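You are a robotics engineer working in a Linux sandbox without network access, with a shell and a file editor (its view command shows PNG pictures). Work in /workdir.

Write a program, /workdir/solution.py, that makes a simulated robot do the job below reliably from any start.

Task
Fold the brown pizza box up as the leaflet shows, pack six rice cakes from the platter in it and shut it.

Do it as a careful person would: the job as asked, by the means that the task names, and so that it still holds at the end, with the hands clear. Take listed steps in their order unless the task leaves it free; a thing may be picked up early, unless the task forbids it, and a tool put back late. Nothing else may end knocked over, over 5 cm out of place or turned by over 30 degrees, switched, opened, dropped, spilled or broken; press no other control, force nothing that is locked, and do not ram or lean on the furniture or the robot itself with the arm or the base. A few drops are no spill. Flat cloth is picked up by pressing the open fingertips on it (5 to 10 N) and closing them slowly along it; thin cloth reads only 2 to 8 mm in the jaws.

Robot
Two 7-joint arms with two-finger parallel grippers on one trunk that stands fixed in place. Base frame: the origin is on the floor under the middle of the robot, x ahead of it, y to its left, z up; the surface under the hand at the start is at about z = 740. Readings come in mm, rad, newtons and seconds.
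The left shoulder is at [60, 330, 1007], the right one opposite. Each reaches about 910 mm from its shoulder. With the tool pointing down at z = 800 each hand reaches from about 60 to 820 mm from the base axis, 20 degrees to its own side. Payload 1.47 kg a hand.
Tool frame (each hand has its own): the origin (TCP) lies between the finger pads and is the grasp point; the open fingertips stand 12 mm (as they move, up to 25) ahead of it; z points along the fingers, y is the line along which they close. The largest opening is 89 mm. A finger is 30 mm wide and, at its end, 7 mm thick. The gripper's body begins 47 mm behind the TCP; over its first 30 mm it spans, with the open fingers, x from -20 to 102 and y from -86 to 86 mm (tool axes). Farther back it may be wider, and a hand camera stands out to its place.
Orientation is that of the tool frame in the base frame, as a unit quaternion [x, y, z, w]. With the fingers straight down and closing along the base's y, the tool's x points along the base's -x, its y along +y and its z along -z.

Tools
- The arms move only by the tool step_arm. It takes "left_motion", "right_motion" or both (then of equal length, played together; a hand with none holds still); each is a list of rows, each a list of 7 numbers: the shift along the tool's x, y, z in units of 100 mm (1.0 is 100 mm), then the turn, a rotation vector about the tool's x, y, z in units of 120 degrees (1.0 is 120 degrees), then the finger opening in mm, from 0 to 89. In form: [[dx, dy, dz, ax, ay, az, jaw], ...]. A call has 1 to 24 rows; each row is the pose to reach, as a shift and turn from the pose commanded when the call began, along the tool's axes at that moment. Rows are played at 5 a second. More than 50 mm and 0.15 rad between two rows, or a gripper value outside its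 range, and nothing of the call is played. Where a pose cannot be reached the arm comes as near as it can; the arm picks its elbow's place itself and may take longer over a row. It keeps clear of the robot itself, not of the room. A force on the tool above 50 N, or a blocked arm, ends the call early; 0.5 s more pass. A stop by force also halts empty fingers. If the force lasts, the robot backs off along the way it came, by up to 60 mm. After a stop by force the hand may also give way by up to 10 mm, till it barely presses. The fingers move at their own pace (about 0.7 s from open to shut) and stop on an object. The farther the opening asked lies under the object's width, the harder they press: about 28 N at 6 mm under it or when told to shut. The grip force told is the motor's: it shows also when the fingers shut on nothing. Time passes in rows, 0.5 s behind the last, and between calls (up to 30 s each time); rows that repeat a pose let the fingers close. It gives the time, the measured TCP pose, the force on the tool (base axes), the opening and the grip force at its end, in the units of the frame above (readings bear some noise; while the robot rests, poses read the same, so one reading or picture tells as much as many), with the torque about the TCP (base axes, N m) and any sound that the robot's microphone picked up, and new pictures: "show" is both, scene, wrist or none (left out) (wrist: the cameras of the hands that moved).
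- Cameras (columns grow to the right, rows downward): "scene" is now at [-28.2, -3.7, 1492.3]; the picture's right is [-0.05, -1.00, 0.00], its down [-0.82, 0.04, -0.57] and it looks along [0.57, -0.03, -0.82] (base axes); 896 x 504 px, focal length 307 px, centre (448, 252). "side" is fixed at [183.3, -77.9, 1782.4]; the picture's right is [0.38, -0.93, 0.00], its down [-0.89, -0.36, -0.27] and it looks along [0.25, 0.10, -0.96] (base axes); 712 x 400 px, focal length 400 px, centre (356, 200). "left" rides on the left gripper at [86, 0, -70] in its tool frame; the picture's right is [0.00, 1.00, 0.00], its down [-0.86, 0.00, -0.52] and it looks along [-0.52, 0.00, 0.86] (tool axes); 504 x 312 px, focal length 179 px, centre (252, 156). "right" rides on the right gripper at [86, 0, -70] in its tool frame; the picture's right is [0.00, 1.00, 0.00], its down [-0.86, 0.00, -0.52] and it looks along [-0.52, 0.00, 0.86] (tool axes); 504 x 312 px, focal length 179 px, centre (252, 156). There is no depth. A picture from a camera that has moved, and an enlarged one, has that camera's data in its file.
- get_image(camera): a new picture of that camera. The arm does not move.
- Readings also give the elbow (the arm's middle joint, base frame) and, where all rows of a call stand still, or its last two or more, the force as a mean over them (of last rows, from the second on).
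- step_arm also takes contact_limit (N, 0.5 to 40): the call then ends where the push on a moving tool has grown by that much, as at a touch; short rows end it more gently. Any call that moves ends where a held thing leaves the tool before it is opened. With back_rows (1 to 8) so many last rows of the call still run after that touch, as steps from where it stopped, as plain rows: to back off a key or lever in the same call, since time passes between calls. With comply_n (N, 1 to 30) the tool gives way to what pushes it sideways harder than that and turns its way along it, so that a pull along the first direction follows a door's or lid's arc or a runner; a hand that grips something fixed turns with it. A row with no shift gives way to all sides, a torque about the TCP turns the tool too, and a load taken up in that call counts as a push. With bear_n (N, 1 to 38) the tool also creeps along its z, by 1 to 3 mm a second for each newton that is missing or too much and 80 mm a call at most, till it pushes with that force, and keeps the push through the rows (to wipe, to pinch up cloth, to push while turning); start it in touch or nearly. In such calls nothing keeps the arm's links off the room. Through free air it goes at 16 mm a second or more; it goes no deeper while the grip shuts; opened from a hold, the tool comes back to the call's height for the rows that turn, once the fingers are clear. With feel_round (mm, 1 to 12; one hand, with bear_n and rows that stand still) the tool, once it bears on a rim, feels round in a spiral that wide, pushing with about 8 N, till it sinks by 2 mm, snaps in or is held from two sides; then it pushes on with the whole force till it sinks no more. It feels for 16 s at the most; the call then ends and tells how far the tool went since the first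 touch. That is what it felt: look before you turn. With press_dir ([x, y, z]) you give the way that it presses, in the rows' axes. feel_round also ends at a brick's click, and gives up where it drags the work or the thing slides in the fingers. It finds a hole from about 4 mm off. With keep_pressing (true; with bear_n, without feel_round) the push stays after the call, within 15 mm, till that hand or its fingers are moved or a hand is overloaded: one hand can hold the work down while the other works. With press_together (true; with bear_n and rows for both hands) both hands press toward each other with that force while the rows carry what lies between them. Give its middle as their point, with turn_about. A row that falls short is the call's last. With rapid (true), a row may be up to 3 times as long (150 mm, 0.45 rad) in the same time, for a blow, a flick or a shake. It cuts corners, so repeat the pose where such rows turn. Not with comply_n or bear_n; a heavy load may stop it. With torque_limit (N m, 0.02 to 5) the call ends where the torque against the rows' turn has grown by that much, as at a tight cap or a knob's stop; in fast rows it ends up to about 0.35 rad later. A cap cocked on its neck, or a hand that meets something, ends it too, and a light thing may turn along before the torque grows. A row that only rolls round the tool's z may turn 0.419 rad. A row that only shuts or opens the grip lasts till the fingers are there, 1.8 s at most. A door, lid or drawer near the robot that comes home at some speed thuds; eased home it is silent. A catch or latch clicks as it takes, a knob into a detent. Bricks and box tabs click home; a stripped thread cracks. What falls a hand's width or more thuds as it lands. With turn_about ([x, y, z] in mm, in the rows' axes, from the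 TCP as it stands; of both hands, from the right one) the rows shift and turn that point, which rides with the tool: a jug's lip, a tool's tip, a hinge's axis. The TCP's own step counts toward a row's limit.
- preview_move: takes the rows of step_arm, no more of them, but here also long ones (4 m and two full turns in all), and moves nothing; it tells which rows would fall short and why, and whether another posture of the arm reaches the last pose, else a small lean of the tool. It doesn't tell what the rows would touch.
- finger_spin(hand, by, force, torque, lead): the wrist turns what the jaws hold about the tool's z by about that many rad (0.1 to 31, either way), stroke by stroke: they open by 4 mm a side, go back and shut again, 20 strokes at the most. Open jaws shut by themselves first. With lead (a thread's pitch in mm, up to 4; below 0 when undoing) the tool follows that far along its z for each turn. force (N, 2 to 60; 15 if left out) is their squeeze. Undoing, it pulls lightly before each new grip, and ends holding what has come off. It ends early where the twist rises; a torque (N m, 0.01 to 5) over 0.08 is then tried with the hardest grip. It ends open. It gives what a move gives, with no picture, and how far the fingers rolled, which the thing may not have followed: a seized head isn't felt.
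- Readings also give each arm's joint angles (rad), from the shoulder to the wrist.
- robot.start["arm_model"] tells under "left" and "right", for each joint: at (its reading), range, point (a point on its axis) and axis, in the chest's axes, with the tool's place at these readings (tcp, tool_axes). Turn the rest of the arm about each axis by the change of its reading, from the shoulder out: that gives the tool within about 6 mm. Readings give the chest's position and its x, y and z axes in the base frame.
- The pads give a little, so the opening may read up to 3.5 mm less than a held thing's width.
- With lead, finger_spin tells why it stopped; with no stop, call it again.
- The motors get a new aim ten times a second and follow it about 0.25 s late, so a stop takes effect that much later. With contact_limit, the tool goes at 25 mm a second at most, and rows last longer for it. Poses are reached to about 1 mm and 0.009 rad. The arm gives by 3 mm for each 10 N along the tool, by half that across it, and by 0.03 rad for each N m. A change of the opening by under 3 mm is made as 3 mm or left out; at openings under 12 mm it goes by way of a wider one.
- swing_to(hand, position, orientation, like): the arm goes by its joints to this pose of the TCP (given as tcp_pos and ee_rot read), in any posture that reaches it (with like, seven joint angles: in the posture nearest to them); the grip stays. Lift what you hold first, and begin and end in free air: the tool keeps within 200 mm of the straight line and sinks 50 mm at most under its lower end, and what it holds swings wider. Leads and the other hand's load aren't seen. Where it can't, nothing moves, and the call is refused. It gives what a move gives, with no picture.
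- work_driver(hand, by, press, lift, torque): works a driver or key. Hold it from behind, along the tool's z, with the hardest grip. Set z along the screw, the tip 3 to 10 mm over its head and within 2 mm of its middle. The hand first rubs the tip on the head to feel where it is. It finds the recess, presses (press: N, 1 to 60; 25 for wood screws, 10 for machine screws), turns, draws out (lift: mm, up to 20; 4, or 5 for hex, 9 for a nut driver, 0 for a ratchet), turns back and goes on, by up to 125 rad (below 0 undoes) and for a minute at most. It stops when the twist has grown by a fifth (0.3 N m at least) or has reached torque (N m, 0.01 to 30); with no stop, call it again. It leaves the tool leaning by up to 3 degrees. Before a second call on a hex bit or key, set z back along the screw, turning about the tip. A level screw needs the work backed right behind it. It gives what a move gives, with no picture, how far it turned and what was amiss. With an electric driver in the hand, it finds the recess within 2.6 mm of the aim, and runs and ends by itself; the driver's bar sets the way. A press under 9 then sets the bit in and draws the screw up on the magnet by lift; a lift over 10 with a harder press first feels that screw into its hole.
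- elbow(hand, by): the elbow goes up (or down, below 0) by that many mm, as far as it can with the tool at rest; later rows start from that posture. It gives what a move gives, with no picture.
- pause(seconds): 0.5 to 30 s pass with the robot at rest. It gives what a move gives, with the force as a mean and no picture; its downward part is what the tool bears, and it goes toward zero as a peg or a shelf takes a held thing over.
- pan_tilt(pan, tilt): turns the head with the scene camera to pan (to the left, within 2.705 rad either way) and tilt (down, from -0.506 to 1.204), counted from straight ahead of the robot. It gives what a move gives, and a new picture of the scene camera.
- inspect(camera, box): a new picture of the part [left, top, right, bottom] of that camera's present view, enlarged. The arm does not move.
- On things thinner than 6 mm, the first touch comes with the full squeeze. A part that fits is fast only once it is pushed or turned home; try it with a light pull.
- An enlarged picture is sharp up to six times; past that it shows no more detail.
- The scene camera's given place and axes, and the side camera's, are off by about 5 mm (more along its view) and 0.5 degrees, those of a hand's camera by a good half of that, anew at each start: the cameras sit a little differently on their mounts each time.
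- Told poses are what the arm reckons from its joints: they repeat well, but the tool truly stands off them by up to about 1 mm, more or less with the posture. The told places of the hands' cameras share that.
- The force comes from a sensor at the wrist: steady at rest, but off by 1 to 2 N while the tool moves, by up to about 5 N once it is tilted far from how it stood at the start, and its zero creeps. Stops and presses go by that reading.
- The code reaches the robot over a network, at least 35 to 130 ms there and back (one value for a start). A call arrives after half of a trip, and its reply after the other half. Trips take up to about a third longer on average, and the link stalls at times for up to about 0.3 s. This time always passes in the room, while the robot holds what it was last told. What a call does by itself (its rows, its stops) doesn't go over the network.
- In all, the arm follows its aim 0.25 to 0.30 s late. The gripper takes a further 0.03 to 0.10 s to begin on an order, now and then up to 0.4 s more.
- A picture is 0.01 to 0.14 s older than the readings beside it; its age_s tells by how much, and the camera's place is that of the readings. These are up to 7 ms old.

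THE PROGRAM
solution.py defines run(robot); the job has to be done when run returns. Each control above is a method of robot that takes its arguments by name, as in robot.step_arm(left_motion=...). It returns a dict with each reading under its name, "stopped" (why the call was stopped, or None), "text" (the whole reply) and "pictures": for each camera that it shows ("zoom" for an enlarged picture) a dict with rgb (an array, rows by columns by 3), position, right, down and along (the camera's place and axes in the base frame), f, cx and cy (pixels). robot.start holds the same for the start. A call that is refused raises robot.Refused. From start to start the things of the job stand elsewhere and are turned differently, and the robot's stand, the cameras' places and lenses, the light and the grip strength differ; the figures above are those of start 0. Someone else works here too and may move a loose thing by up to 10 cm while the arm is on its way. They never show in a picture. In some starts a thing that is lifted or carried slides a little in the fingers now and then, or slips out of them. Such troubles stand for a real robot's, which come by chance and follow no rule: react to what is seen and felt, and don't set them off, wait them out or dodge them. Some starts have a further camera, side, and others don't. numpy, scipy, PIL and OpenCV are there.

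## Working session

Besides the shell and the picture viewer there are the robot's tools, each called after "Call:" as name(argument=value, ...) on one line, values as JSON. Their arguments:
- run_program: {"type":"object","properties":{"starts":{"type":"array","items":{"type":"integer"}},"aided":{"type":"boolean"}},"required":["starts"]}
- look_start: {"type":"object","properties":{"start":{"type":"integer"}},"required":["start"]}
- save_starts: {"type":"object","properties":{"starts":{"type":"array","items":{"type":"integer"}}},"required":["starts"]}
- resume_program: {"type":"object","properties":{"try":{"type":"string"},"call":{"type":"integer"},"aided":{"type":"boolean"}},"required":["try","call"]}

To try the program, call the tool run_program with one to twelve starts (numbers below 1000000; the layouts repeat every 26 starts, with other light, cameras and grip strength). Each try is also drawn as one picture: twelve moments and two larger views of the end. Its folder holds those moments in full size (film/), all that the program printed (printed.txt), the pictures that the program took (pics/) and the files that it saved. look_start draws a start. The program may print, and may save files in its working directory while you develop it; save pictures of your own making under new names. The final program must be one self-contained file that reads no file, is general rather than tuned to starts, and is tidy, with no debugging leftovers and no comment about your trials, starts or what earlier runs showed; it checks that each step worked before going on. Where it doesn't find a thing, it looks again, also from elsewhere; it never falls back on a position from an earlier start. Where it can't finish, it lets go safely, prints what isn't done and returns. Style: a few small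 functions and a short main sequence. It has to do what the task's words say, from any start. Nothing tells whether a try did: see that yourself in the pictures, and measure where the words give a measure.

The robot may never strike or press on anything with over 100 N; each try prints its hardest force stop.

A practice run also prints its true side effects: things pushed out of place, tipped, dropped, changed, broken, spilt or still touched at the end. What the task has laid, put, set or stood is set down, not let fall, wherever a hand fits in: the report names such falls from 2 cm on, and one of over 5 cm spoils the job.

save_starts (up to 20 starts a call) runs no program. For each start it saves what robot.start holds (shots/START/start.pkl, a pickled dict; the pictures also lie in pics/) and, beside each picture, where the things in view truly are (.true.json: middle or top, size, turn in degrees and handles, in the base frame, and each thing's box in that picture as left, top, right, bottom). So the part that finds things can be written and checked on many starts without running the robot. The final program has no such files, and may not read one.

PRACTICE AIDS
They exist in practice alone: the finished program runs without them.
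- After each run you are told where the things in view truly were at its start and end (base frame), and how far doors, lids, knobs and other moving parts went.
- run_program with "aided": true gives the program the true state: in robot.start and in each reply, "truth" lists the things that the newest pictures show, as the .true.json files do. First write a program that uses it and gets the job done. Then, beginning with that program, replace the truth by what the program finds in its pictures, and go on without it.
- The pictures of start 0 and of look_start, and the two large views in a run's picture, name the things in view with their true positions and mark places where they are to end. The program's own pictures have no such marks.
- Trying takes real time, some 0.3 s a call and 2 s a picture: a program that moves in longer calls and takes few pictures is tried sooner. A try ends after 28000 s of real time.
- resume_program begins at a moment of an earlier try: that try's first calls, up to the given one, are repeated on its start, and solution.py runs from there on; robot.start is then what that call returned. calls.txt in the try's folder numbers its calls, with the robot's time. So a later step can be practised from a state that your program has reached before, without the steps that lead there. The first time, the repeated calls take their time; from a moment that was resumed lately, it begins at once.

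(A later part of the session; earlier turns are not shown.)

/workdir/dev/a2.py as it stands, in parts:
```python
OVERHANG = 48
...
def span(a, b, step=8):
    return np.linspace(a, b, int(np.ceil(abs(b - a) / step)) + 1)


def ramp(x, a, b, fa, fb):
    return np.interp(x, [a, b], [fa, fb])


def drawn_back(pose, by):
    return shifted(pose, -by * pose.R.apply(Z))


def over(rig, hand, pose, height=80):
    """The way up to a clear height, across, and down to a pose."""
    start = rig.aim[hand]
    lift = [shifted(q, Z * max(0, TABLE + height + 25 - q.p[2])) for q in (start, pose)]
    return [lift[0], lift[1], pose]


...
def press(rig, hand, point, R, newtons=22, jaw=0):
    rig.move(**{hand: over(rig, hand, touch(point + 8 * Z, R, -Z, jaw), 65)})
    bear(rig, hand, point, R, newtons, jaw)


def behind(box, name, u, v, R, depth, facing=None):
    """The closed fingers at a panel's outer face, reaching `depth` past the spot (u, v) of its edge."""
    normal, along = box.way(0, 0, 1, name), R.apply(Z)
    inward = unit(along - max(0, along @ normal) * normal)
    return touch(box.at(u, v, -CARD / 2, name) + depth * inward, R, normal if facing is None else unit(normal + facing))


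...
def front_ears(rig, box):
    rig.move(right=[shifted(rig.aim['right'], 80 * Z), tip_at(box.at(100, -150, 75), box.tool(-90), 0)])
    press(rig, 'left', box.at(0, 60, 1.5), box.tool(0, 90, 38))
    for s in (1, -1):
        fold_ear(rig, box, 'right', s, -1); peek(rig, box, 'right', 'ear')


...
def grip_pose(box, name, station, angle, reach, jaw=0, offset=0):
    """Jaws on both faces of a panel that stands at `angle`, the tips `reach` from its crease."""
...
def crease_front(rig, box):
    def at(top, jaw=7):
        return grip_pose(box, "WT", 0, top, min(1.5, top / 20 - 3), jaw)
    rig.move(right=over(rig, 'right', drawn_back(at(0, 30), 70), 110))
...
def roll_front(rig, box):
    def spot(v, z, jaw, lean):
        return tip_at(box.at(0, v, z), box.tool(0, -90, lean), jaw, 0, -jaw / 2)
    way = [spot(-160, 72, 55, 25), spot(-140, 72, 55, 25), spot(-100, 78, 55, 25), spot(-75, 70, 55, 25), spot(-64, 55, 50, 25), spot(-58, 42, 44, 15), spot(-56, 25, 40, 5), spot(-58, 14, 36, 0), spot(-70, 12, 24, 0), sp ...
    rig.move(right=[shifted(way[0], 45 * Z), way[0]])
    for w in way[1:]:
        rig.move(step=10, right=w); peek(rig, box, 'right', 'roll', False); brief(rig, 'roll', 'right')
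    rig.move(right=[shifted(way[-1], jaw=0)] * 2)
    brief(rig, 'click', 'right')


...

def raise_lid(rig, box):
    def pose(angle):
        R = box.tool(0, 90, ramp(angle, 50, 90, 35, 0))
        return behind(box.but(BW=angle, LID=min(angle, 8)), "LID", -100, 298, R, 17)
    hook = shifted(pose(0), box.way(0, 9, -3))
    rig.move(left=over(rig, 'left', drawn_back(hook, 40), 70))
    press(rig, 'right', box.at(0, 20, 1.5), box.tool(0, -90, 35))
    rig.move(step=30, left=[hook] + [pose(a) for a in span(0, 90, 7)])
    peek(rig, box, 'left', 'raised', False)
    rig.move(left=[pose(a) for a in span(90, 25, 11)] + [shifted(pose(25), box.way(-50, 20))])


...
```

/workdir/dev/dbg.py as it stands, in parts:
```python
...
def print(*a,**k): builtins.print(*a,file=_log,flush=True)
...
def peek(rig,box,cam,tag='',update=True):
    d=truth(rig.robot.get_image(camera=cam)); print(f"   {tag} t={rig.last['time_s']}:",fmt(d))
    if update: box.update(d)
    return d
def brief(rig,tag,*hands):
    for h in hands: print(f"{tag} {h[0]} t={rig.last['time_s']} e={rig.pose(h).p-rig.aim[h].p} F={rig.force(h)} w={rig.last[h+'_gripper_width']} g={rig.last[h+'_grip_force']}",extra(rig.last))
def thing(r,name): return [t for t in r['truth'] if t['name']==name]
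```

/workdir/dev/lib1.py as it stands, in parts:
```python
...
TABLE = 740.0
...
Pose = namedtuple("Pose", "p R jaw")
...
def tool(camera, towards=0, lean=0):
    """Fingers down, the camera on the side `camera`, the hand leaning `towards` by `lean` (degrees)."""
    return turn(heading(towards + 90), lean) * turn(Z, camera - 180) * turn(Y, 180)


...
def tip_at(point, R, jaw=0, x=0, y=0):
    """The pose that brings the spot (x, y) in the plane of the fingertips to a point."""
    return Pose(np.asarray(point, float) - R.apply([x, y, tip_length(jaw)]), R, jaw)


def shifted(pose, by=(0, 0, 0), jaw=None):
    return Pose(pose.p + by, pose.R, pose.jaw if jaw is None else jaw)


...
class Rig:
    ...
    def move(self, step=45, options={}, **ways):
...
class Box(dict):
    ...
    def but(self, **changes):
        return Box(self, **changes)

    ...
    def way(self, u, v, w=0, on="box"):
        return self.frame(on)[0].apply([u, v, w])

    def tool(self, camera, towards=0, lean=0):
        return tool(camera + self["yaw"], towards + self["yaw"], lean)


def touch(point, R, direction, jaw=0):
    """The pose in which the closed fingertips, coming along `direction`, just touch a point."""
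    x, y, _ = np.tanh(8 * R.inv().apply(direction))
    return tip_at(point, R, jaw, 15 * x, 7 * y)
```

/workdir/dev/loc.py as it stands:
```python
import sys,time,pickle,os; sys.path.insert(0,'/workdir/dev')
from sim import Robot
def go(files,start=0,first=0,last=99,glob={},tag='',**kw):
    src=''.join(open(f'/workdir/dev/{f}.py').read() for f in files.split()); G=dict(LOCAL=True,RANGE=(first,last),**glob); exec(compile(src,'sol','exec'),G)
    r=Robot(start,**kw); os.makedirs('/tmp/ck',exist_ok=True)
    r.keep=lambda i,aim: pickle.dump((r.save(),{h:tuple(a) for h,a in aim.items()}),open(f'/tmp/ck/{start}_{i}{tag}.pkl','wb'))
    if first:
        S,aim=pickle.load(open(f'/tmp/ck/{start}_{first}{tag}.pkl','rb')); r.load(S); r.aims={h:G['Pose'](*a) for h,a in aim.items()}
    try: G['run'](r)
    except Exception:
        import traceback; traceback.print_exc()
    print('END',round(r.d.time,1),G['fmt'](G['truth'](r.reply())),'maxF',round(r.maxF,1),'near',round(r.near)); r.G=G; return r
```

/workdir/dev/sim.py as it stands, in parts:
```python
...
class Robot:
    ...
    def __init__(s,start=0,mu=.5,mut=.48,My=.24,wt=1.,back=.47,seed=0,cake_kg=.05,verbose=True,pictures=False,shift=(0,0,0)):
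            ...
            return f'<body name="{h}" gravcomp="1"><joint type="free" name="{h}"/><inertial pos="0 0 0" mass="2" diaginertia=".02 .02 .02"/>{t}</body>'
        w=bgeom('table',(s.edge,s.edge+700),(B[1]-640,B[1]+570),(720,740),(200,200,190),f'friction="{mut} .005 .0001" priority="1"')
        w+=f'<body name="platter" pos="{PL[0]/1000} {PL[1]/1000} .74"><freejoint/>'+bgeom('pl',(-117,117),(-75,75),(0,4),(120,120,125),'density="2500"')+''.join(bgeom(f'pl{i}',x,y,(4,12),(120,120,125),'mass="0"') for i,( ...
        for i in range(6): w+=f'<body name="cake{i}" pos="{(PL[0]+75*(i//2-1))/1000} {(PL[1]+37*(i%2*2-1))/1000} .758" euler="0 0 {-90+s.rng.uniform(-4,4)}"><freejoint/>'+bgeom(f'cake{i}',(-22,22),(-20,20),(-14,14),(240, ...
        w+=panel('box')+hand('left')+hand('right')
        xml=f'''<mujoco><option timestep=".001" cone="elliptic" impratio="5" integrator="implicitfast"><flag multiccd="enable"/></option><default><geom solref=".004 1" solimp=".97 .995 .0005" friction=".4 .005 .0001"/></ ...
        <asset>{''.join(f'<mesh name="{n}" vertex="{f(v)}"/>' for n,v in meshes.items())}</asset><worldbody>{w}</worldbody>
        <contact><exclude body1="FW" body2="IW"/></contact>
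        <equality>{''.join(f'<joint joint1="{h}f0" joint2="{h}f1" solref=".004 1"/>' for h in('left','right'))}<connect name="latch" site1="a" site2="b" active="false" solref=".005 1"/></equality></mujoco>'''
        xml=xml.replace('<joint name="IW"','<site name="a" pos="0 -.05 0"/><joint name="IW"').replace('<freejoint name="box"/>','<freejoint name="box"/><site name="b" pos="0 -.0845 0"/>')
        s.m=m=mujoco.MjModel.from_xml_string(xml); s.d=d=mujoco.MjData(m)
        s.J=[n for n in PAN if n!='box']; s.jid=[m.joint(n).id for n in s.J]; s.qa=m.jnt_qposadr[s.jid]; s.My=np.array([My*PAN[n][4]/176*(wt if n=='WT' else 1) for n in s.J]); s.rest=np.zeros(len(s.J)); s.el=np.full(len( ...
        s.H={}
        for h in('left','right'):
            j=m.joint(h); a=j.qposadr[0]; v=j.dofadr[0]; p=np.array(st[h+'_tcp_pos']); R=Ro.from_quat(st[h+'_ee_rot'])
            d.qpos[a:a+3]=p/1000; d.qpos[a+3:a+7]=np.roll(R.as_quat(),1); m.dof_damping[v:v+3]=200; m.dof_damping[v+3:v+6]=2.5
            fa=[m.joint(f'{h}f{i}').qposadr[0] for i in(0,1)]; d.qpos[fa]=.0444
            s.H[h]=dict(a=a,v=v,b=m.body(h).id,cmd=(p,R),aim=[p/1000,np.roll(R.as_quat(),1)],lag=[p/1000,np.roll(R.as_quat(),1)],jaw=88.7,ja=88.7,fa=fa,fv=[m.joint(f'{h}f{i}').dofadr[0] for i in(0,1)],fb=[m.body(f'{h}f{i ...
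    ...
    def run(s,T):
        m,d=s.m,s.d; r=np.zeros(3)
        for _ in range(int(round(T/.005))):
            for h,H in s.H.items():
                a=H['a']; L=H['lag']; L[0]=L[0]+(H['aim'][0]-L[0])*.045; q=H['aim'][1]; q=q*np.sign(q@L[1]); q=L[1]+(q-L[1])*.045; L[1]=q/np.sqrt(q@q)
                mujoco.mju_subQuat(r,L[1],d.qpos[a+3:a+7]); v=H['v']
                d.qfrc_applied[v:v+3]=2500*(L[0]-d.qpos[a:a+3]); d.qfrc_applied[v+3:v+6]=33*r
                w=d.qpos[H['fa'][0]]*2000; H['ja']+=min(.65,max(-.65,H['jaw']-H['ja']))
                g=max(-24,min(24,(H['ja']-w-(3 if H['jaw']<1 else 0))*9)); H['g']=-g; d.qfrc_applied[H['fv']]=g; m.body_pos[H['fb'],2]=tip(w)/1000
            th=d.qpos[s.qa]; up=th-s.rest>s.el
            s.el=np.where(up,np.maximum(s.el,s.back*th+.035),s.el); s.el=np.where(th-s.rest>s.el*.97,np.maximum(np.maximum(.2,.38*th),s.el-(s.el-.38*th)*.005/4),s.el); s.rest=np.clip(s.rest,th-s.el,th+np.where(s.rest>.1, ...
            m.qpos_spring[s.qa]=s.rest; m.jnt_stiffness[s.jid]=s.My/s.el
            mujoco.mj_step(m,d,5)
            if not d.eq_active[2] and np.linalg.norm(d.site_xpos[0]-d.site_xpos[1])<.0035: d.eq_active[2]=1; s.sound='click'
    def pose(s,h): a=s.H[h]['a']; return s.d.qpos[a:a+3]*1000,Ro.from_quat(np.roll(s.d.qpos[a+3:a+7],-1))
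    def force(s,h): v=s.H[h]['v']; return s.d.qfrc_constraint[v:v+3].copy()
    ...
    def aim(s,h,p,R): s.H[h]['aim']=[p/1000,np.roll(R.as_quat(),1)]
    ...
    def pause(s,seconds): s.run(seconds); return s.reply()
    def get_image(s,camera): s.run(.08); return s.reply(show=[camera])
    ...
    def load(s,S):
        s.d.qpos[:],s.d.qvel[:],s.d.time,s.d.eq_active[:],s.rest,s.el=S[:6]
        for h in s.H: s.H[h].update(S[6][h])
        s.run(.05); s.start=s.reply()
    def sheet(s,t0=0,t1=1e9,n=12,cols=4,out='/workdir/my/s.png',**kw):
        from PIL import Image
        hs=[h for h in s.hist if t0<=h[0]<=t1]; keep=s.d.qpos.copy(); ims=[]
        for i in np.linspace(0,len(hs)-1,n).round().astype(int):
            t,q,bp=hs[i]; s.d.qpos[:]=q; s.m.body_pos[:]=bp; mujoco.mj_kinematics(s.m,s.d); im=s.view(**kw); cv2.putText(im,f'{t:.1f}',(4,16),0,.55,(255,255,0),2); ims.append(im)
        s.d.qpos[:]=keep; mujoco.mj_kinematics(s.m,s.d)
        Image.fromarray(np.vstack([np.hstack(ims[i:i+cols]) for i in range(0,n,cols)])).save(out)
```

View /workdir/my/s.png

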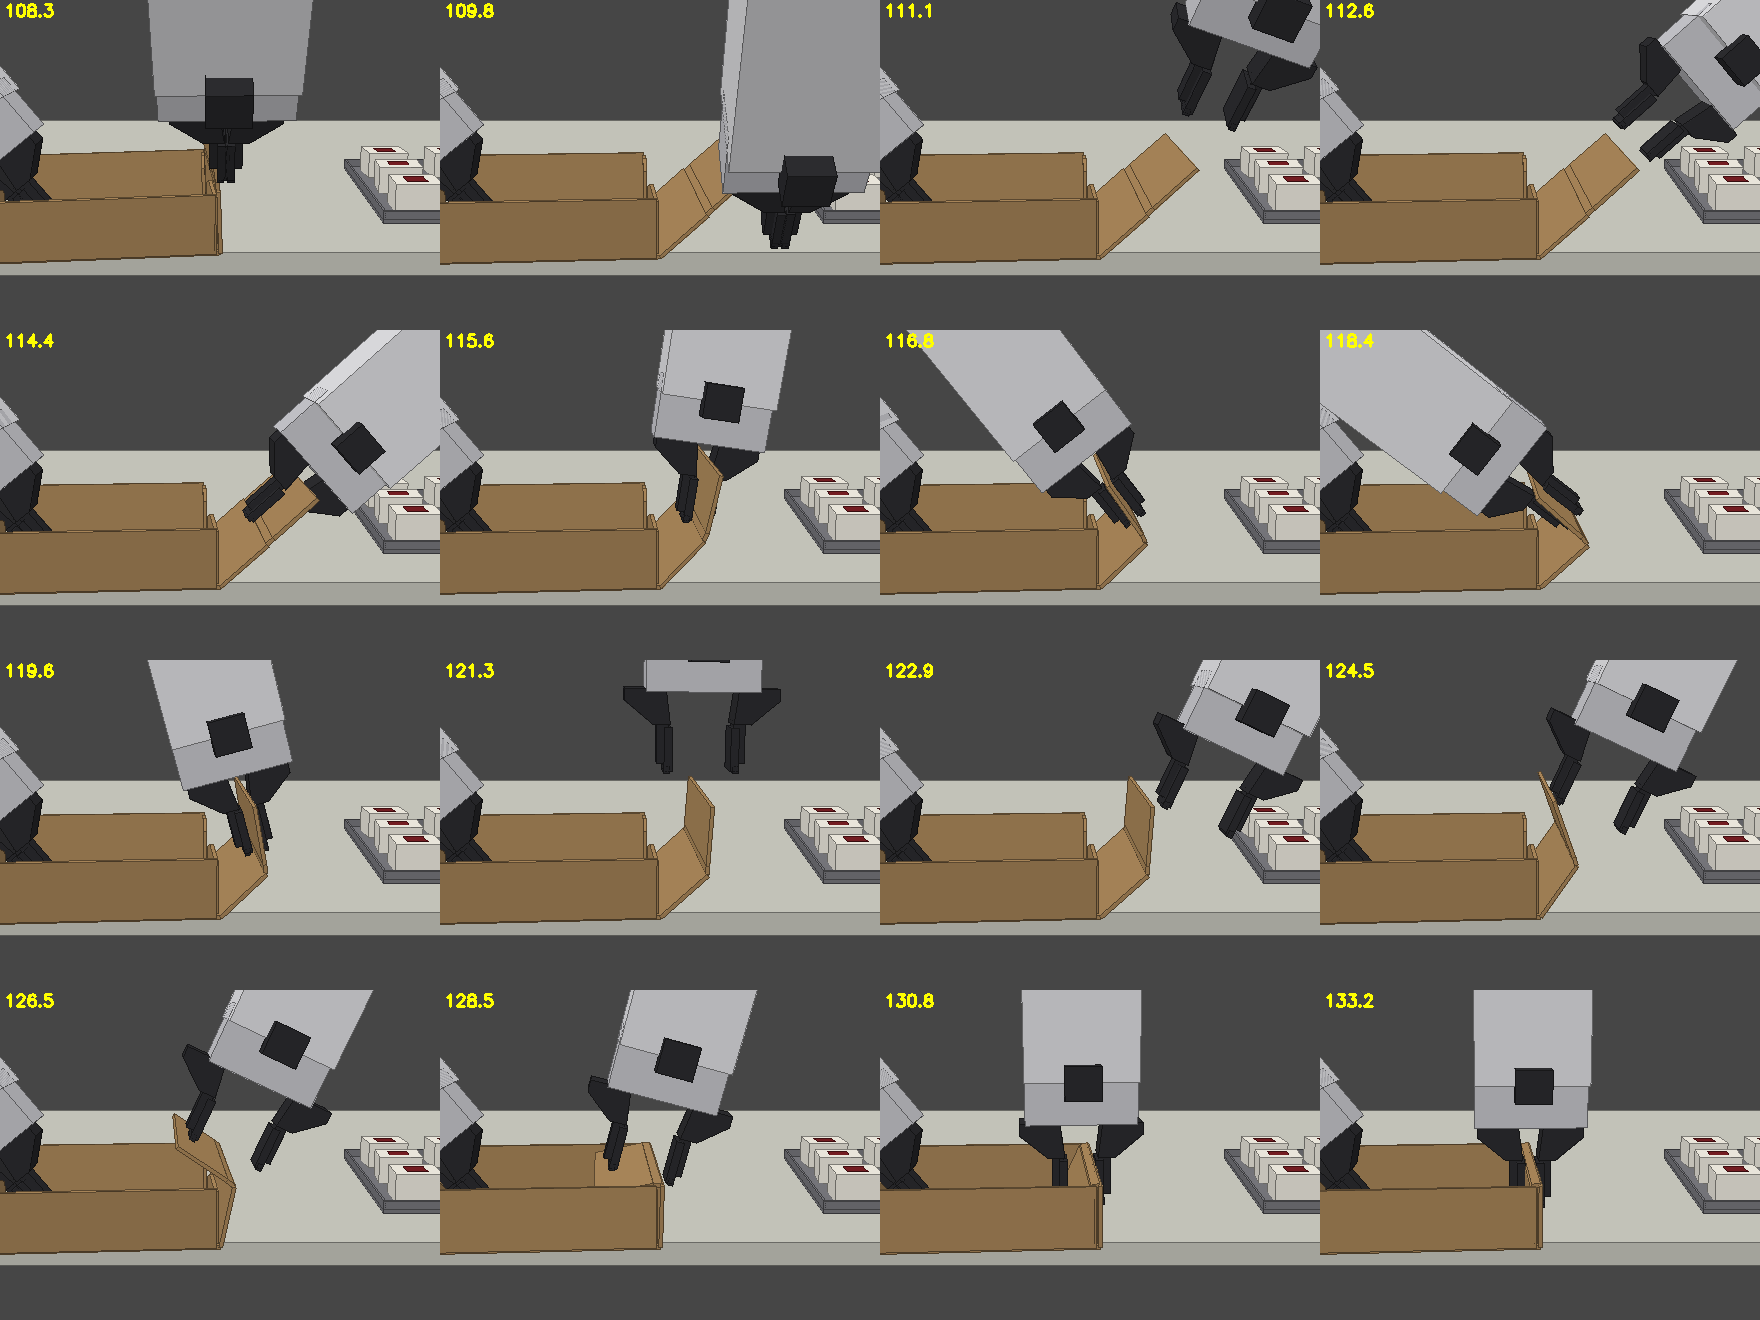

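```bash
cd /workdir/dev; python3 - <<'E'
s=open('a2.py').read()
s=s.replace('''return grip_pose(box, "WT", 0, top, min(1.5, top / 20 - 3), jaw)''','''return grip_pose(box.but(FW=box["FW"] - top / 9), "WT", 0, top, min(1.5, top / 20 - 3), jaw)''')
s=s.replace("box.tool(0, 90, 38))","box.tool(0, 90, 42))")
a=s.index('    for w in way[1:]:'); b=s.index('def raise_lid')
s=s[:a]+'''    for w in (way[1:4], way[4:6], way[6:8], way[8:]):
        rig.move(step=10, right=w); peek(rig, box, 'right', 'roll', False); brief(rig, 'roll', 'right')
    rig.move(right=[shifted(way[-1], jaw=0)] * 2)
    brief(rig, 'click', 'right')


def seat_tabs(rig, box):
    rig.move(right=[shifted(rig.aim['right'], jaw=26)] * 2 + [shifted(rig.aim['right'], 60 * Z, 26)]); brief(rig, 'open', 'right')


'''+s[b:]
open('a2.py','w').write(s)
E
time python3 -c "
from loc import *
r=go('lib1 dbg a2 main1',2,5,15)
r.sheet(133,200,20,5,az=150,el=25,dist=1100,at=(510,260,800),size=(380,300))"
```

```text
press left [-0.   0.5 23.2]
   ear t=93.1: x=505 y=116 yaw=0.2 nS=82 fS=84 fFE=92 nBE=92 fBE=92
   ear t=100.7: x=506 y=117 yaw=1.1 nS=82 fS=84 nFE=92 fFE=92 nBE=92 fBE=92
   == 5 front_ears t=100.7: x=506 y=117 yaw=1.1 nS=82 fS=84 nFE=92 fFE=92 nBE=92 fBE=92
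   raised t=108.0: x=512 y=117 yaw=4.1 nS=82 fS=84 nFE=92 fFE=93 nBE=92 fBE=92 FW=91 WT=3
   == 6 raise_front t=109.8: x=512 y=117 yaw=4.2 nS=82 fS=84 nFE=92 fFE=92 nBE=92 fBE=92 FW=42
   max t=118.1: x=512 y=117 yaw=4.2 nS=82 fS=84 nFE=92 fFE=92 nBE=92 fBE=92 FW=31 WT=84 IW=12
max r t=118.1 e=[-0.  -0.2  3. ] F=[-0.  -0.5  7.6] w=7.3 g=2.7 
   == 7 crease_front t=121.0: x=512 y=117 yaw=4.2 nS=82 fS=84 nFE=92 fFE=92 nBE=92 fBE=92 FW=37 WT=43
   roll t=125.0: x=512 y=117 yaw=4.2 nS=82 fS=84 nFE=92 fFE=92 nBE=92 fBE=92 FW=77 WT=63 IW=6
roll r t=125.0 e=[ 0.  -1.   0.6] F=[ 0.1 -2.4  1.5] w=54.9 g=0 
   roll t=126.5: x=512 y=117 yaw=4.2 nS=92 fS=91 nFE=109 fFE=106 nBE=92 fBE=92 FW=88 WT=90 IW=12
roll r t=126.5 e=[ 0.1 -0.2  3.3] F=[-0.  -0.4  8.1] w=44.1 g=0.9 
   roll t=127.7: x=512 y=117 yaw=4.2 nS=88 fS=88 nFE=90 fFE=90 nBE=92 fBE=92 FW=88 WT=85 IW=58
roll r t=127.7 e=[ 0.  -0.3  2.3] F=[ 0.  -0.7  5.3] w=36.2 g=2.2 
   roll t=128.7: x=512 y=118 yaw=4.2 nS=89 fS=89 nFE=89 fFE=89 nBE=92 fBE=92 FW=89 WT=91 IW=88
roll r t=128.7 e=[-0.   0.4  1.4] F=[-0.1  0.8  3.5] w=10.4 g=3.8 ['sound: click']
click r t=129.8 e=[-0.   0.2  1.1] F=[ 0.3 -5.7  3. ] w=9.7 g=24 
   == 8 roll_front t=129.8: x=512 y=118 yaw=4.2 nS=88 fS=88 nFE=90 fFE=90 nBE=92 fBE=92 FW=89 WT=91 IW=90
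open r t=131.4 e=[-0.  -0.  -0.4] F=[0. 0. 0.] w=26.0 g=0 
   == 9 seat_tabs t=131.4: x=512 y=118 yaw=4.2 nS=88 fS=88 nFE=89 fFE=89 nBE=92 fBE=92 FW=89 WT=91 IW=89
press right [ 0.  -0.4 23.4]
   raised t=141.5: x=512 y=118 yaw=4.3 nS=88 fS=88 nFE=89 fFE=89 nBE=92 fBE=92 FW=89 WT=90 IW=89 BW=89 LID=11
   == 10 raise_lid t=144.6: x=512 y=118 yaw=4.3 nS=88 fS=88 nFE=89 fFE=89 nBE=92 fBE=92 FW=89 WT=90 IW=89
  [sim 146.1] right UNREACHABLE by 27 mm 2 deg at [499. 338. 813.] q=[0.8 1.6 0.6 0.1 0.  1.3 0.7]
  [sim 146.9] left UNREACHABLE by 10 mm 0 deg at [635. 472. 866.] q=[-0.2  1.3 -0.1  0.3 -0.   2.1 -0.2]
  [sim 147.1] left UNREACHABLE by 37 mm 1 deg at [669. 458. 861.] q=[-0.2  1.3 -0.1  0.3 -0.   2.  -0.1]
  [sim 147.1] right UNREACHABLE by 27 mm 2 deg at [499. 338. 813.] q=[0.8 1.6 0.6 0.1 0.  1.3 0.7]
SHORT/STOP ['left'] force on left [array([41.1,  6.8,  7.5]), array([0., 0., 0.])] 
down r t=150.2 e=[-0.1 -0.2  9.5] F=[-0.2 -0.4 23.7] w=-1.1 g=16.7 
   down t=150.2: x=512 y=118 yaw=4.3 nS=88 fS=88 nFE=89 fFE=89 nBE=92 fBE=92 FW=89 WT=90 IW=89
  [sim 150.3] left UNREACHABLE by 3 mm 0 deg at [652. 399. 766.] q=[-0.1  1.3 -0.   0.5 -0.   1.9 -0. ]
SHORT/STOP ['left'] force on left [array([111.2,  18.6,   1.3])] 
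   held t=152.3: x=512 y=118 yaw=4.3 nS=88 fS=88 nFE=89 fFE=89 nBE=92 fBE=92 FW=89 WT=90 IW=89
max l t=152.3 e=[0.3 0.  0. ] F=[-0. -0.  0.] w=-1.0 g=17.8 
  [sim 152.8] hands 10 mm apart: leftpalm rightcam
  [sim 153.0] hands 0 mm apart: leftl1 rightcam
   == 11 fold_far_wing t=155.3: x=512 y=118 yaw=4.3 nS=88 fS=88 nFE=89 fFE=89 nBE=92 fBE=92 FW=89 WT=90 IW=89
  [sim 162.8] hands 18 mm apart: leftpalm rightpalm
   held t=169.0: x=512 y=116 yaw=4.4 nS=88 fS=88 nFE=89 fFE=89 nBE=92 fBE=92 FW=89 WT=90 IW=89 FL=168
max l t=169.0 e=[0.2 0.1 1.8] F=[-0.1  0.   4.7] w=-1.0 g=17.8 
  [sim 169.4] hands -24 mm apart: leftpalm rightpalm
   == 12 fold_flap t=171.5: x=511 y=120 yaw=4.2 nS=88 fS=88 nFE=89 fFE=89 nBE=92 fBE=92 FW=89 WT=90 IW=89 FL=62
  [sim 178.7] hands 20 mm apart: leftcam rightpalm
   held t=180.4: x=514 y=118 yaw=4.5 nS=88 fS=88 nFE=89 fFE=89 nBE=92 fBE=92 FW=89 WT=90 IW=89 nW=177 FL=62
max l t=180.4 e=[-0.2 -0.   1.9] F=[-1.1  0.1  5. ] w=-1.0 g=17.7 
  [sim 180.8] hands 15 mm apart: leftcam rightpalm
   == 13 fold_near_wing t=182.7: x=514 y=118 yaw=4.5 nS=88 fS=88 nFE=89 fFE=89 nBE=92 fBE=92 FW=89 WT=90 IW=89 nW=97 FL=62
  [sim 184.4] right UNREACHABLE by 29 mm 2 deg at [500. 339. 770.] q=[0.8 1.6 0.6 0.1 0.  1.2 0.7]
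   == 14 let_lid_up t=186.7: x=514 y=118 yaw=4.5 nS=88 fS=88 nFE=89 fFE=89 nBE=92 fBE=92 FW=89 WT=90 IW=89 nW=97 FL=62
END 186.7 x=514 y=118 yaw=4.5 nS=88 fS=88 nFE=89 fFE=89 nBE=92 fBE=92 FW=89 WT=90 IW=89 nW=97 FL=62 maxF 57.8 near -24
real	0m21.895s
user	0m21.950s
sys	0m0.096s
```

View /workdir/my/s.png

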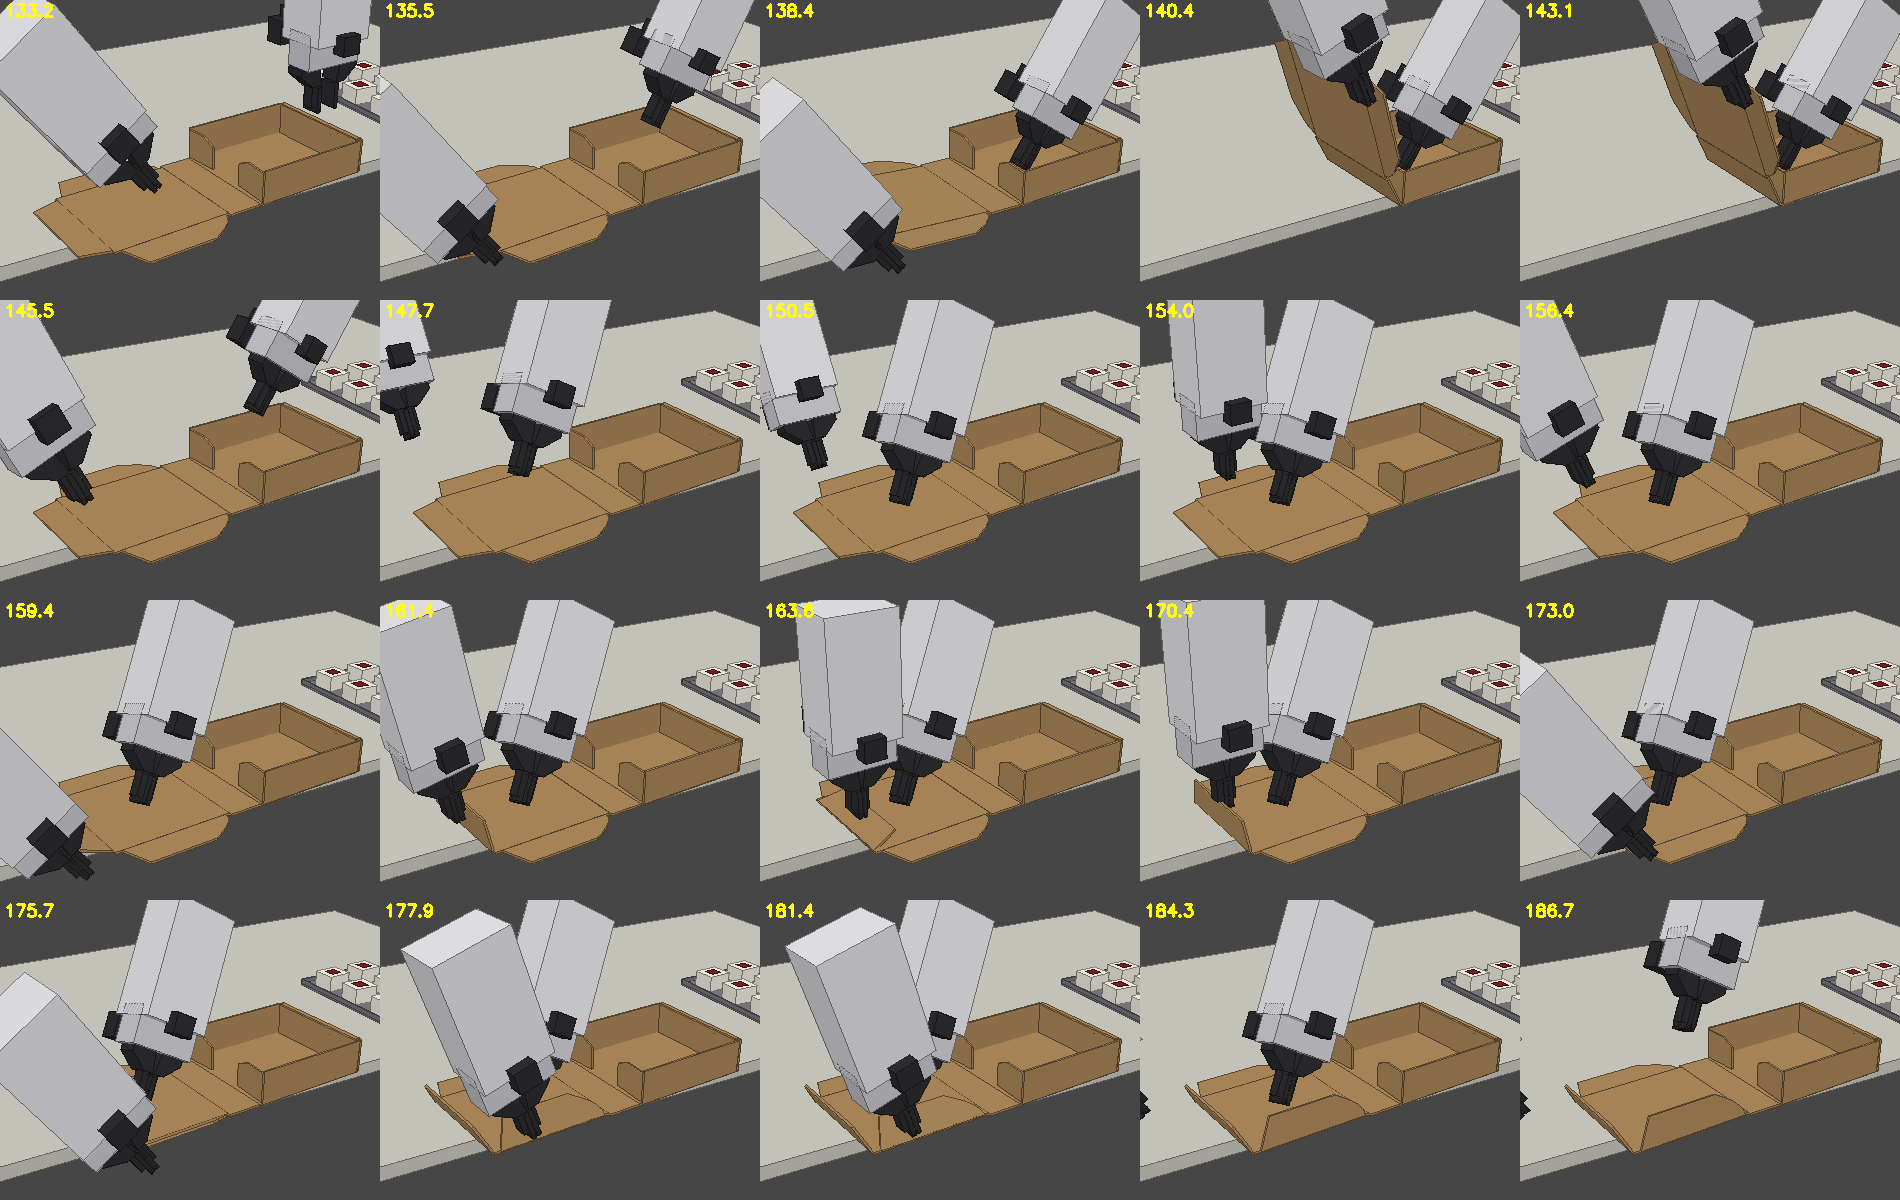

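```bash
cd /workdir/dev; sed -i 's/th+np.where(s.rest>.1,.12,s.el))/th+np.where(s.rest>.1,s.rev,s.el))/; s/s.H={}$/s.H={}; s.rev=np.array([.2 if n in("BW","LID") else .13 for n in s.J])/' sim.py
python3 - <<'E'
s=open('sim.py').read()
s=s.replace('''<connect name="latch" site1="a" site2="b" active="false" solref=".005 1"/>''','''<connect name="latch" site1="a" site2="b" active="false" solref=".005 1"/><connect name="latch2" site1="c" site2="d" active="false" solref=".005 1"/>''')
s=s.replace('''<site name="b" pos="0 -.0845 0"/>')''','''<site name="b" pos="0 -.0845 0"/><site name="d" pos="0 -.081 .05"/>').replace('<joint name="LID"','<site name="c" pos="0 .1725 0"/><joint name="LID"')''')
s=s.replace('''            if not d.eq_active[2] and np.linalg.norm(d.site_xpos[0]-d.site_xpos[1])<.0035: d.eq_active[2]=1; s.sound='click'
''','''            for e,a,b in((2,'a','b'),(3,'c','d')):
                if not d.eq_active[e] and np.linalg.norm(d.site(a).xpos-d.site(b).xpos)<.0035: d.eq_active[e]=1; s.sound='click'
''')
s=s.replace("s.d.qpos[:],s.d.qvel[:],s.d.time,s.d.eq_active[:],s.rest,s.el=S[:6]","s.d.qpos[:],s.d.qvel[:],s.d.time,s.d.eq_active[:len(S[3])],s.rest,s.el=S[:6]")
open('sim.py','w').write(s)
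s=open('a2.py').read()
a=s.index('def seat_tabs')
s=s[:a]+'''def place_tray(rig, box):
    goal = box.but(x=rig.edge + OVERHANG, y=max(20, box['y'] - 100), yaw=0)
    rig.move(left=shifted(rig.aim['left'], box.way(0, 40, 90)))
    grip = tip_at(goal.at(0, -88, 12), goal.tool(0), 0)
    rig.move(step=20, right=grip)
    rig.move(right=[shifted(grip, jaw=26)] * 2 + [shifted(grip, 60 * Z, 26)]); brief(rig, 'open', 'right')


def hook(rig, box, pose, also={}):
    below = shifted(pose, box.way(0, 9, -3))
    rig.move(left=over(rig, 'left', drawn_back(below, 40), 70))
    return below


def raise_lid(rig, box):
    def pose(angle):
        return behind(box.but(BW=angle, LID=min(angle, 8)), "LID", -108, 295, box.tool(0, 90, 38), 17)
    below = hook(rig, box, pose(0))
    press(rig, 'right', box.at(0, 20, 1.5), box.tool(0, -90, 35))
    rig.move(step=30, left=[below] + [pose(a) for a in span(0, 88, 7)])
    peek(rig, box, 'left', 'raised', False)
    rig.move(left=[pose(a) for a in span(88, 30, 11)] + [shifted(pose(30), box.way(0, 50, -10))])


def wing_pose(box, s, angle):
    name = "nW" if s < 0 else "fW"
    return behind(box.but(BW=0, LID=0, **{name: angle}), name, 116 * s, 292, box.tool(0, 90, 40), 16, box.way(-0.3 * s * (angle < 90), 0))


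def crease(rig, box, pose, first, seconds):
    rig.move(step=20, left=[pose(a) for a in span(first, 183, 12)])
    rig.last = rig.robot.pause(seconds=seconds)
    peek(rig, box, 'left', 'held', False); brief(rig, 'max', 'left')
    back = [pose(a) for a in span(183, 90, 18)]
    rig.move(left=back + [drawn_back(shifted(back[-1], pose(70).p - back[-1].p), 50)])


def fold_far_wing(rig, box):
    def down(angle, above=0):
        return touch(box.but(BW=angle, LID=0).at(0, 256, 1.5, "LID") + above * Z, box.tool(0, -90, 35), -Z)
    rest, wait = box.get("BW", 36), wing_pose(box, 1, 40)
    rig.move(left=[shifted(wait, box.way(-220, 120, 30)), shifted(wait, box.way(0, 120, 30)), shifted(wait, box.way(0, 35))],
             right=[shifted(rig.aim['right'], 110 * Z), shifted(down(rest), box.way(0, -25, 25))])
    rig.move(step=20, right=[down(a) for a in span(rest, 12, 6)])
    rig.move(left=wait)
    rig.move(step=9, right=down(0, -10)); brief(rig, 'down', 'right')
    peek(rig, box, 'left', 'down', False)
    crease(rig, box, lambda a: wing_pose(box, 1, a), 40, 1)


def fold_near_wing(rig, box):
    rig.move(step=25, left=hook(rig, box, wing_pose(box, -1, 0)))
    crease(rig, box, lambda a: wing_pose(box, -1, a), 0, 1)


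def fold_flap(rig, box):
    def pose(angle):
        u = ramp(angle, 45, 85, min(-68, rig.edge - box.at(0, 350)[0] - 20), 0)
        return behind(box.but(BW=0, LID=0, FL=angle), "FL", u, 354, box.tool(0, 90, 35), ramp(angle, 20, 120, 17, 9))
    rig.move(step=25, left=hook(rig, box, pose(0)))
    crease(rig, box, pose, 0, 8)


def pack(rig, box):
    rig.move(right=[shifted(rig.aim['right'], 90 * Z), Pose(box.at(60, -200, 200), tool(0), 60)])
    r = rig.robot.get_image(camera='right')
    cakes = sorted((t for t in thing(r, 'rice cake')), key=lambda t: t['centre'][0])
    places = [(u, v) for u in (-49, 0, 49) for v in (38, -32)]
    for k, (cake, (u, v)) in enumerate(zip(cakes, places)):
        jaw = 44 - SQUEEZE[k]
        x, y, _ = cake['centre']
        at = tip_at((x, y, TABLE + 13.5), tool((cake['yaw'] + 135) % 90 - 45), jaw)
        to = tip_at(box.at(u, v, 11.5), box.tool(0), jaw)
        rig.move(right=[shifted(at, 62 * Z, 56), shifted(at, jaw=56)])
        rig.move(right=[at] * 2); brief(rig, f'grip {jaw}', 'right')
        rig.move(step=35, right=[shifted(at, 60 * Z), shifted(to, 60 * Z), shifted(to, 10 * Z), to]); brief(rig, 'set', 'right')
        rig.move(right=[shifted(to, jaw=52), shifted(to, 62 * Z, 52)])
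    print([(t['centre'], t['yaw']) for t in thing(rig.robot.get_image(camera='right'), 'rice cake')])


SQUEEZE = [1, 1.5, 2, 2.5, 3, 2]


def shut(rig, box):
    def pose(angle):
        u = ramp(angle, 8, 35, min(-72, rig.edge - box.at(0, 310)[0] - 20), 0)
        b = box.but(BW=min(90, angle), LID=max(min(angle, 6), angle - 90))
        return behind(b, "LID", u, 314, box.tool(0, 90, ramp(angle, 90, 180, 35, 25)), ramp(angle, 10, 60, 17, 24))
    below = hook(rig, box, pose(0))
    press(rig, 'right', box.at(0, -88, 51.5), box.tool(0, -90, 33), 18)
    rig.move(step=30, left=[below] + [pose(a) for a in span(0, 90, 6)])
    peek(rig, box, 'left', 'up', False); brief(rig, 'up', 'left')
    for a, b in ((90, 130), (130, 160), (160, 171)):
        rig.move(step=20, left=[pose(a) for a in span(a, b, 6)])
        peek(rig, box, 'right', 'tuck', False); brief(rig, 'tuck', 'left')
    rig.move(right=shifted(rig.aim['right'], box.way(0, -40, 40)))
    rig.move(step=8, left=[pose(180), shifted(pose(180), -4 * Z)]); brief(rig, 'home', 'left')
    peek(rig, box, 'right', 'home', False)
    rig.move(step=10, left=shifted(pose(180), 30 * Z)); brief(rig, 'off', 'left')


STEPS = [(pull, 'left'), (start_far_wall, 'left'), (fold_near_wall, 'right'), (fold_far_wall, 'left'), (back_ears, 'left'), (front_ears, 'right'), (raise_front, 'right'), (crease_front, 'right'), (roll_front, 'right'), (place_tray, 'right'),
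         (raise_lid, 'left'), (fold_far_wing, 'left'), (fold_near_wing, 'left'), (fold_flap, 'left'), (pack, 'right'), (shut, 'right')]
'''
open('a2.py','w').write(s)
E
time python3 -c "
from loc import *
r=go('lib1 dbg a2 main1',2,9,16)
r.sheet(133,195,20,5,az=130,el=25,dist=1100,at=(510,180,800),size=(380,300))
r.sheet(r.d.time-30,1e9,15,5,az=170,el=20,dist=1100,at=(510,130,850),size=(380,300),out='/workdir/my/s2.png')" | cut -c1-200
```

```text
open r t=134.2 e=[ 0.   0.  -0.4] F=[0. 0. 0.] w=26.0 g=0 
   == 9 place_tray t=134.2: x=498 y=21 yaw=-0.0 nS=88 fS=88 nFE=89 fFE=89 nBE=92 fBE=92 FW=89 WT=90 IW=89
press right [-0.  -0.5 23.4]
   raised t=143.5: x=498 y=21 yaw=0.0 nS=88 fS=88 nFE=89 fFE=89 nBE=92 fBE=92 FW=89 WT=90 IW=89 BW=86 LID=11
   == 10 raise_lid t=146.0: x=498 y=21 yaw=0.1 nS=88 fS=88 nFE=89 fFE=89 nBE=92 fBE=92 FW=89 WT=90 IW=89 BW=37 LID=-2
down r t=153.1 e=[ 0.3 -2.   9.6] F=[ 0.9 -4.8 23.5] w=-1.1 g=16.9 
   down t=153.1: x=493 y=37 yaw=-1.4 tilt=35 nS=88 fS=88 nFE=89 fFE=89 nBE=92 fBE=92 FW=89 WT=90 IW=89 BW=35 fW=34
   held t=157.5: x=492 y=36 yaw=-1.3 tilt=35 nS=88 fS=88 nFE=89 fFE=89 nBE=92 fBE=92 FW=89 WT=90 IW=89 BW=35 fW=179
max l t=157.5 e=[0.6 0.  2.3] F=[1.3 0.1 5.9] w=-1.1 g=17.4 
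  [sim 157.9] hands 12 mm apart: leftt1 rightt0
   == 11 fold_far_wing t=160.0: x=492 y=36 yaw=-1.3 tilt=35 nS=88 fS=88 nFE=89 fFE=89 nBE=92 fBE=92 FW=89 WT=90 IW=89 BW=35 fW=94
   held t=168.5: x=492 y=36 yaw=-1.4 tilt=35 nS=88 fS=88 nFE=89 fFE=89 nBE=92 fBE=92 FW=89 WT=90 IW=89 BW=35 fW=94
max l t=168.5 e=[-0.5  0.   1.4] F=[-1.2  0.1  3.5] w=-1.0 g=17.6 
  [sim 168.9] hands 19 mm apart: leftt1 rightt0
   == 12 fold_near_wing t=171.0: x=492 y=36 yaw=-1.4 tilt=35 nS=88 fS=88 nFE=89 fFE=89 nBE=92 fBE=92 FW=89 WT=90 IW=89 BW=35 fW=94
  [sim 177.4] hands 0 mm apart: leftp0 rightp0
   held t=186.3: x=492 y=36 yaw=-1.4 tilt=35 nS=88 fS=88 nFE=89 fFE=89 nBE=92 fBE=92 FW=89 WT=90 IW=89 BW=35 fW=94
max l t=186.3 e=[0.  0.  2.1] F=[-0.   0.   5.8] w=-1.1 g=17.5 
  [sim 186.7] hands 0 mm apart: leftp0 rightc0
   == 13 fold_flap t=188.8: x=492 y=36 yaw=-1.4 tilt=35 nS=88 fS=88 nFE=89 fFE=89 nBE=92 fBE=92 FW=89 WT=90 IW=89 BW=35 fW=94
grip 43 r t=194.4 e=[0.  0.  0.1] F=[-0.  -0.   0.2] w=44.0 g=8.6 
set r t=198.0 e=[-8.3 -1.  21. ] F=[-21.8  -2.4  51.5] w=44.0 g=8.6 
SHORT/STOP ['right'] force on right [array([ -8.4,  -1.7, -42. ])] 
grip 42.5 r t=202.0 e=[0.  0.2 0.1] F=[ 0.  -0.   0.1] w=43.9 g=12.9 
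set r t=204.9 e=[-0.1  0.1  0.2] F=[-0.   0.  -0.5] w=43.9 g=12.9 
grip 42 r t=209.7 e=[0.  0.2 0. ] F=[-0.  -0.   0.1] w=43.9 g=17.2 
set r t=213.4 e=[-0.1  0.1  0.2] F=[-0.   0.  -0.5] w=43.9 g=17.2 
grip 41.5 r t=218.0 e=[0.  0.2 0.1] F=[-0.  -0.   0.1] w=43.9 g=21.5 
set r t=221.0 e=[-0.1  0.1  0.2] F=[-0.   0.  -0.5] w=43.9 g=21.5 
grip 41 r t=225.8 e=[0.  0.2 0. ] F=[-0.  -0.   0.1] w=43.9 g=24 
set r t=229.6 e=[-1.1 -1.3 24.6] F=[-2.4 -3.5 60.7] w=43.9 g=24 
SHORT/STOP ['right'] force on right [array([ -1. ,  -2.1, -38.1])] 
grip 42 r t=233.5 e=[0.1 0.6 0.3] F=[-0.  -0.   0.2] w=43.9 g=17.2 
set r t=236.7 e=[ 0.4  0.5 17.1] F=[ 0.9  0.  41.4] w=43.9 g=17.2 
[([464.5, 60.7, 757.0], np.float64(-85.6)), ([484.4, -11.7, 757.0], np.float64(-85.3)), ([529.3, 61.9, 757.0], np.float64(-86.0)), ([533.2, -8.6, 757.0], np.float64(-87.0)), ([577.1, 63.7, 757.0], np.
   == 14 pack t=237.9: x=530 y=6 yaw=2.0 nS=88 fS=88 nFE=89 fFE=89 nBE=92 fBE=92 FW=89 WT=90 IW=89 BW=34 LID=-2 fW=94
press right [-0.   0.1 17.1]
  [sim 246.0] leftl1 touches FL 0.3 N
  [sim 246.2] leftl1 touches FL 0.4 N
   up t=247.5: x=530 y=6 yaw=2.0 nS=89 fS=89 nFE=89 fFE=89 nBE=92 fBE=92 FW=89 WT=96 IW=84 BW=86 LID=11 fW=94
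up l t=247.5 e=[-0.   0.8 -0.2] F=[-0.1  1.2 -0.4] w=-1.0 g=17.7 
   tuck t=249.7: x=530 y=6 yaw=2.0 nS=89 fS=89 nFE=89 fFE=89 nBE=93 fBE=93 FW=89 WT=96 IW=83 BW=91 LID=39 fW=94
tuck l t=249.7 e=[-0.1  0.6  0.4] F=[-0.1  1.1  0.8] w=-1.0 g=17.8 
  [sim 251.1] rightpalm touches FL 4.3 N
  [sim 251.3] hands 11 mm apart: leftt1 rightpalm
   tuck t=252.2: x=530 y=4 yaw=2.0 tilt=7 nS=90 fS=90 nFE=89 fFE=89 nBE=92 fBE=92 FW=89 WT=101 IW=78 BW=91 LID=64 fW=94 FL=-35
tuck l t=252.2 e=[-0.4 13.1 14.1] F=[-1.1 32.5 36.6] w=-1.2 g=16.6 
  [sim 252.5] rightpalm touches FL 22.4 N
  [sim 252.5] hands 5 mm apart: leftt1 rightpalm
SHORT/STOP ['left'] force on left [array([-1.1, 31.1, 50.1])] 
   tuck t=253.1: x=530 y=4 yaw=2.0 tilt=5 nS=90 fS=90 nFE=89 fFE=89 nBE=94 fBE=94 FW=89 WT=98 IW=81 BW=91 LID=64 fW=94 FL=-34
tuck l t=253.1 e=[0. 0. 0.] F=[-0.5 15.4  2.3] w=-1.2 g=16.6 
  [sim 255.2] hands 14 mm apart: leftt1 rightc0
SHORT/STOP ['left'] force on left [array([-0.1,  5.9, 22.1])] 
home l t=257.0 e=[0. 0. 0.] F=[-0.1  5.   6.7] w=-1.1 g=17.1 
   home t=257.0: x=532 y=-26 yaw=1.9 nS=88 fS=89 nFE=89 fFE=89 nBE=92 fBE=92 FW=89 WT=92 IW=88 BW=89 LID=84 nW=-6 fW=94 FL=-72
off l t=258.0 e=[-0.1  3.6 -2.8] F=[-0.4 14.4 -1. ] w=-1.2 g=16.6 
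   == 15 shut t=258.0: x=532 y=-29 yaw=1.9 nS=89 fS=89 nFE=89 fFE=89 nBE=92 fBE=92 FW=89 WT=92 IW=87 BW=90 LID=80 nW=-2 fW=94 FL=-68
END 258.1 x=532 y=-29 yaw=1.9 nS=89 fS=89 nFE=89 fFE=89 nBE=92 fBE=92 FW=89 WT=92 IW=87 BW=90 LID=80 nW=-2 fW=94 FL=-68 maxF 63.1 near 0
real	0m25.456s
user	0m25.196s
sys	0m0.218s
```

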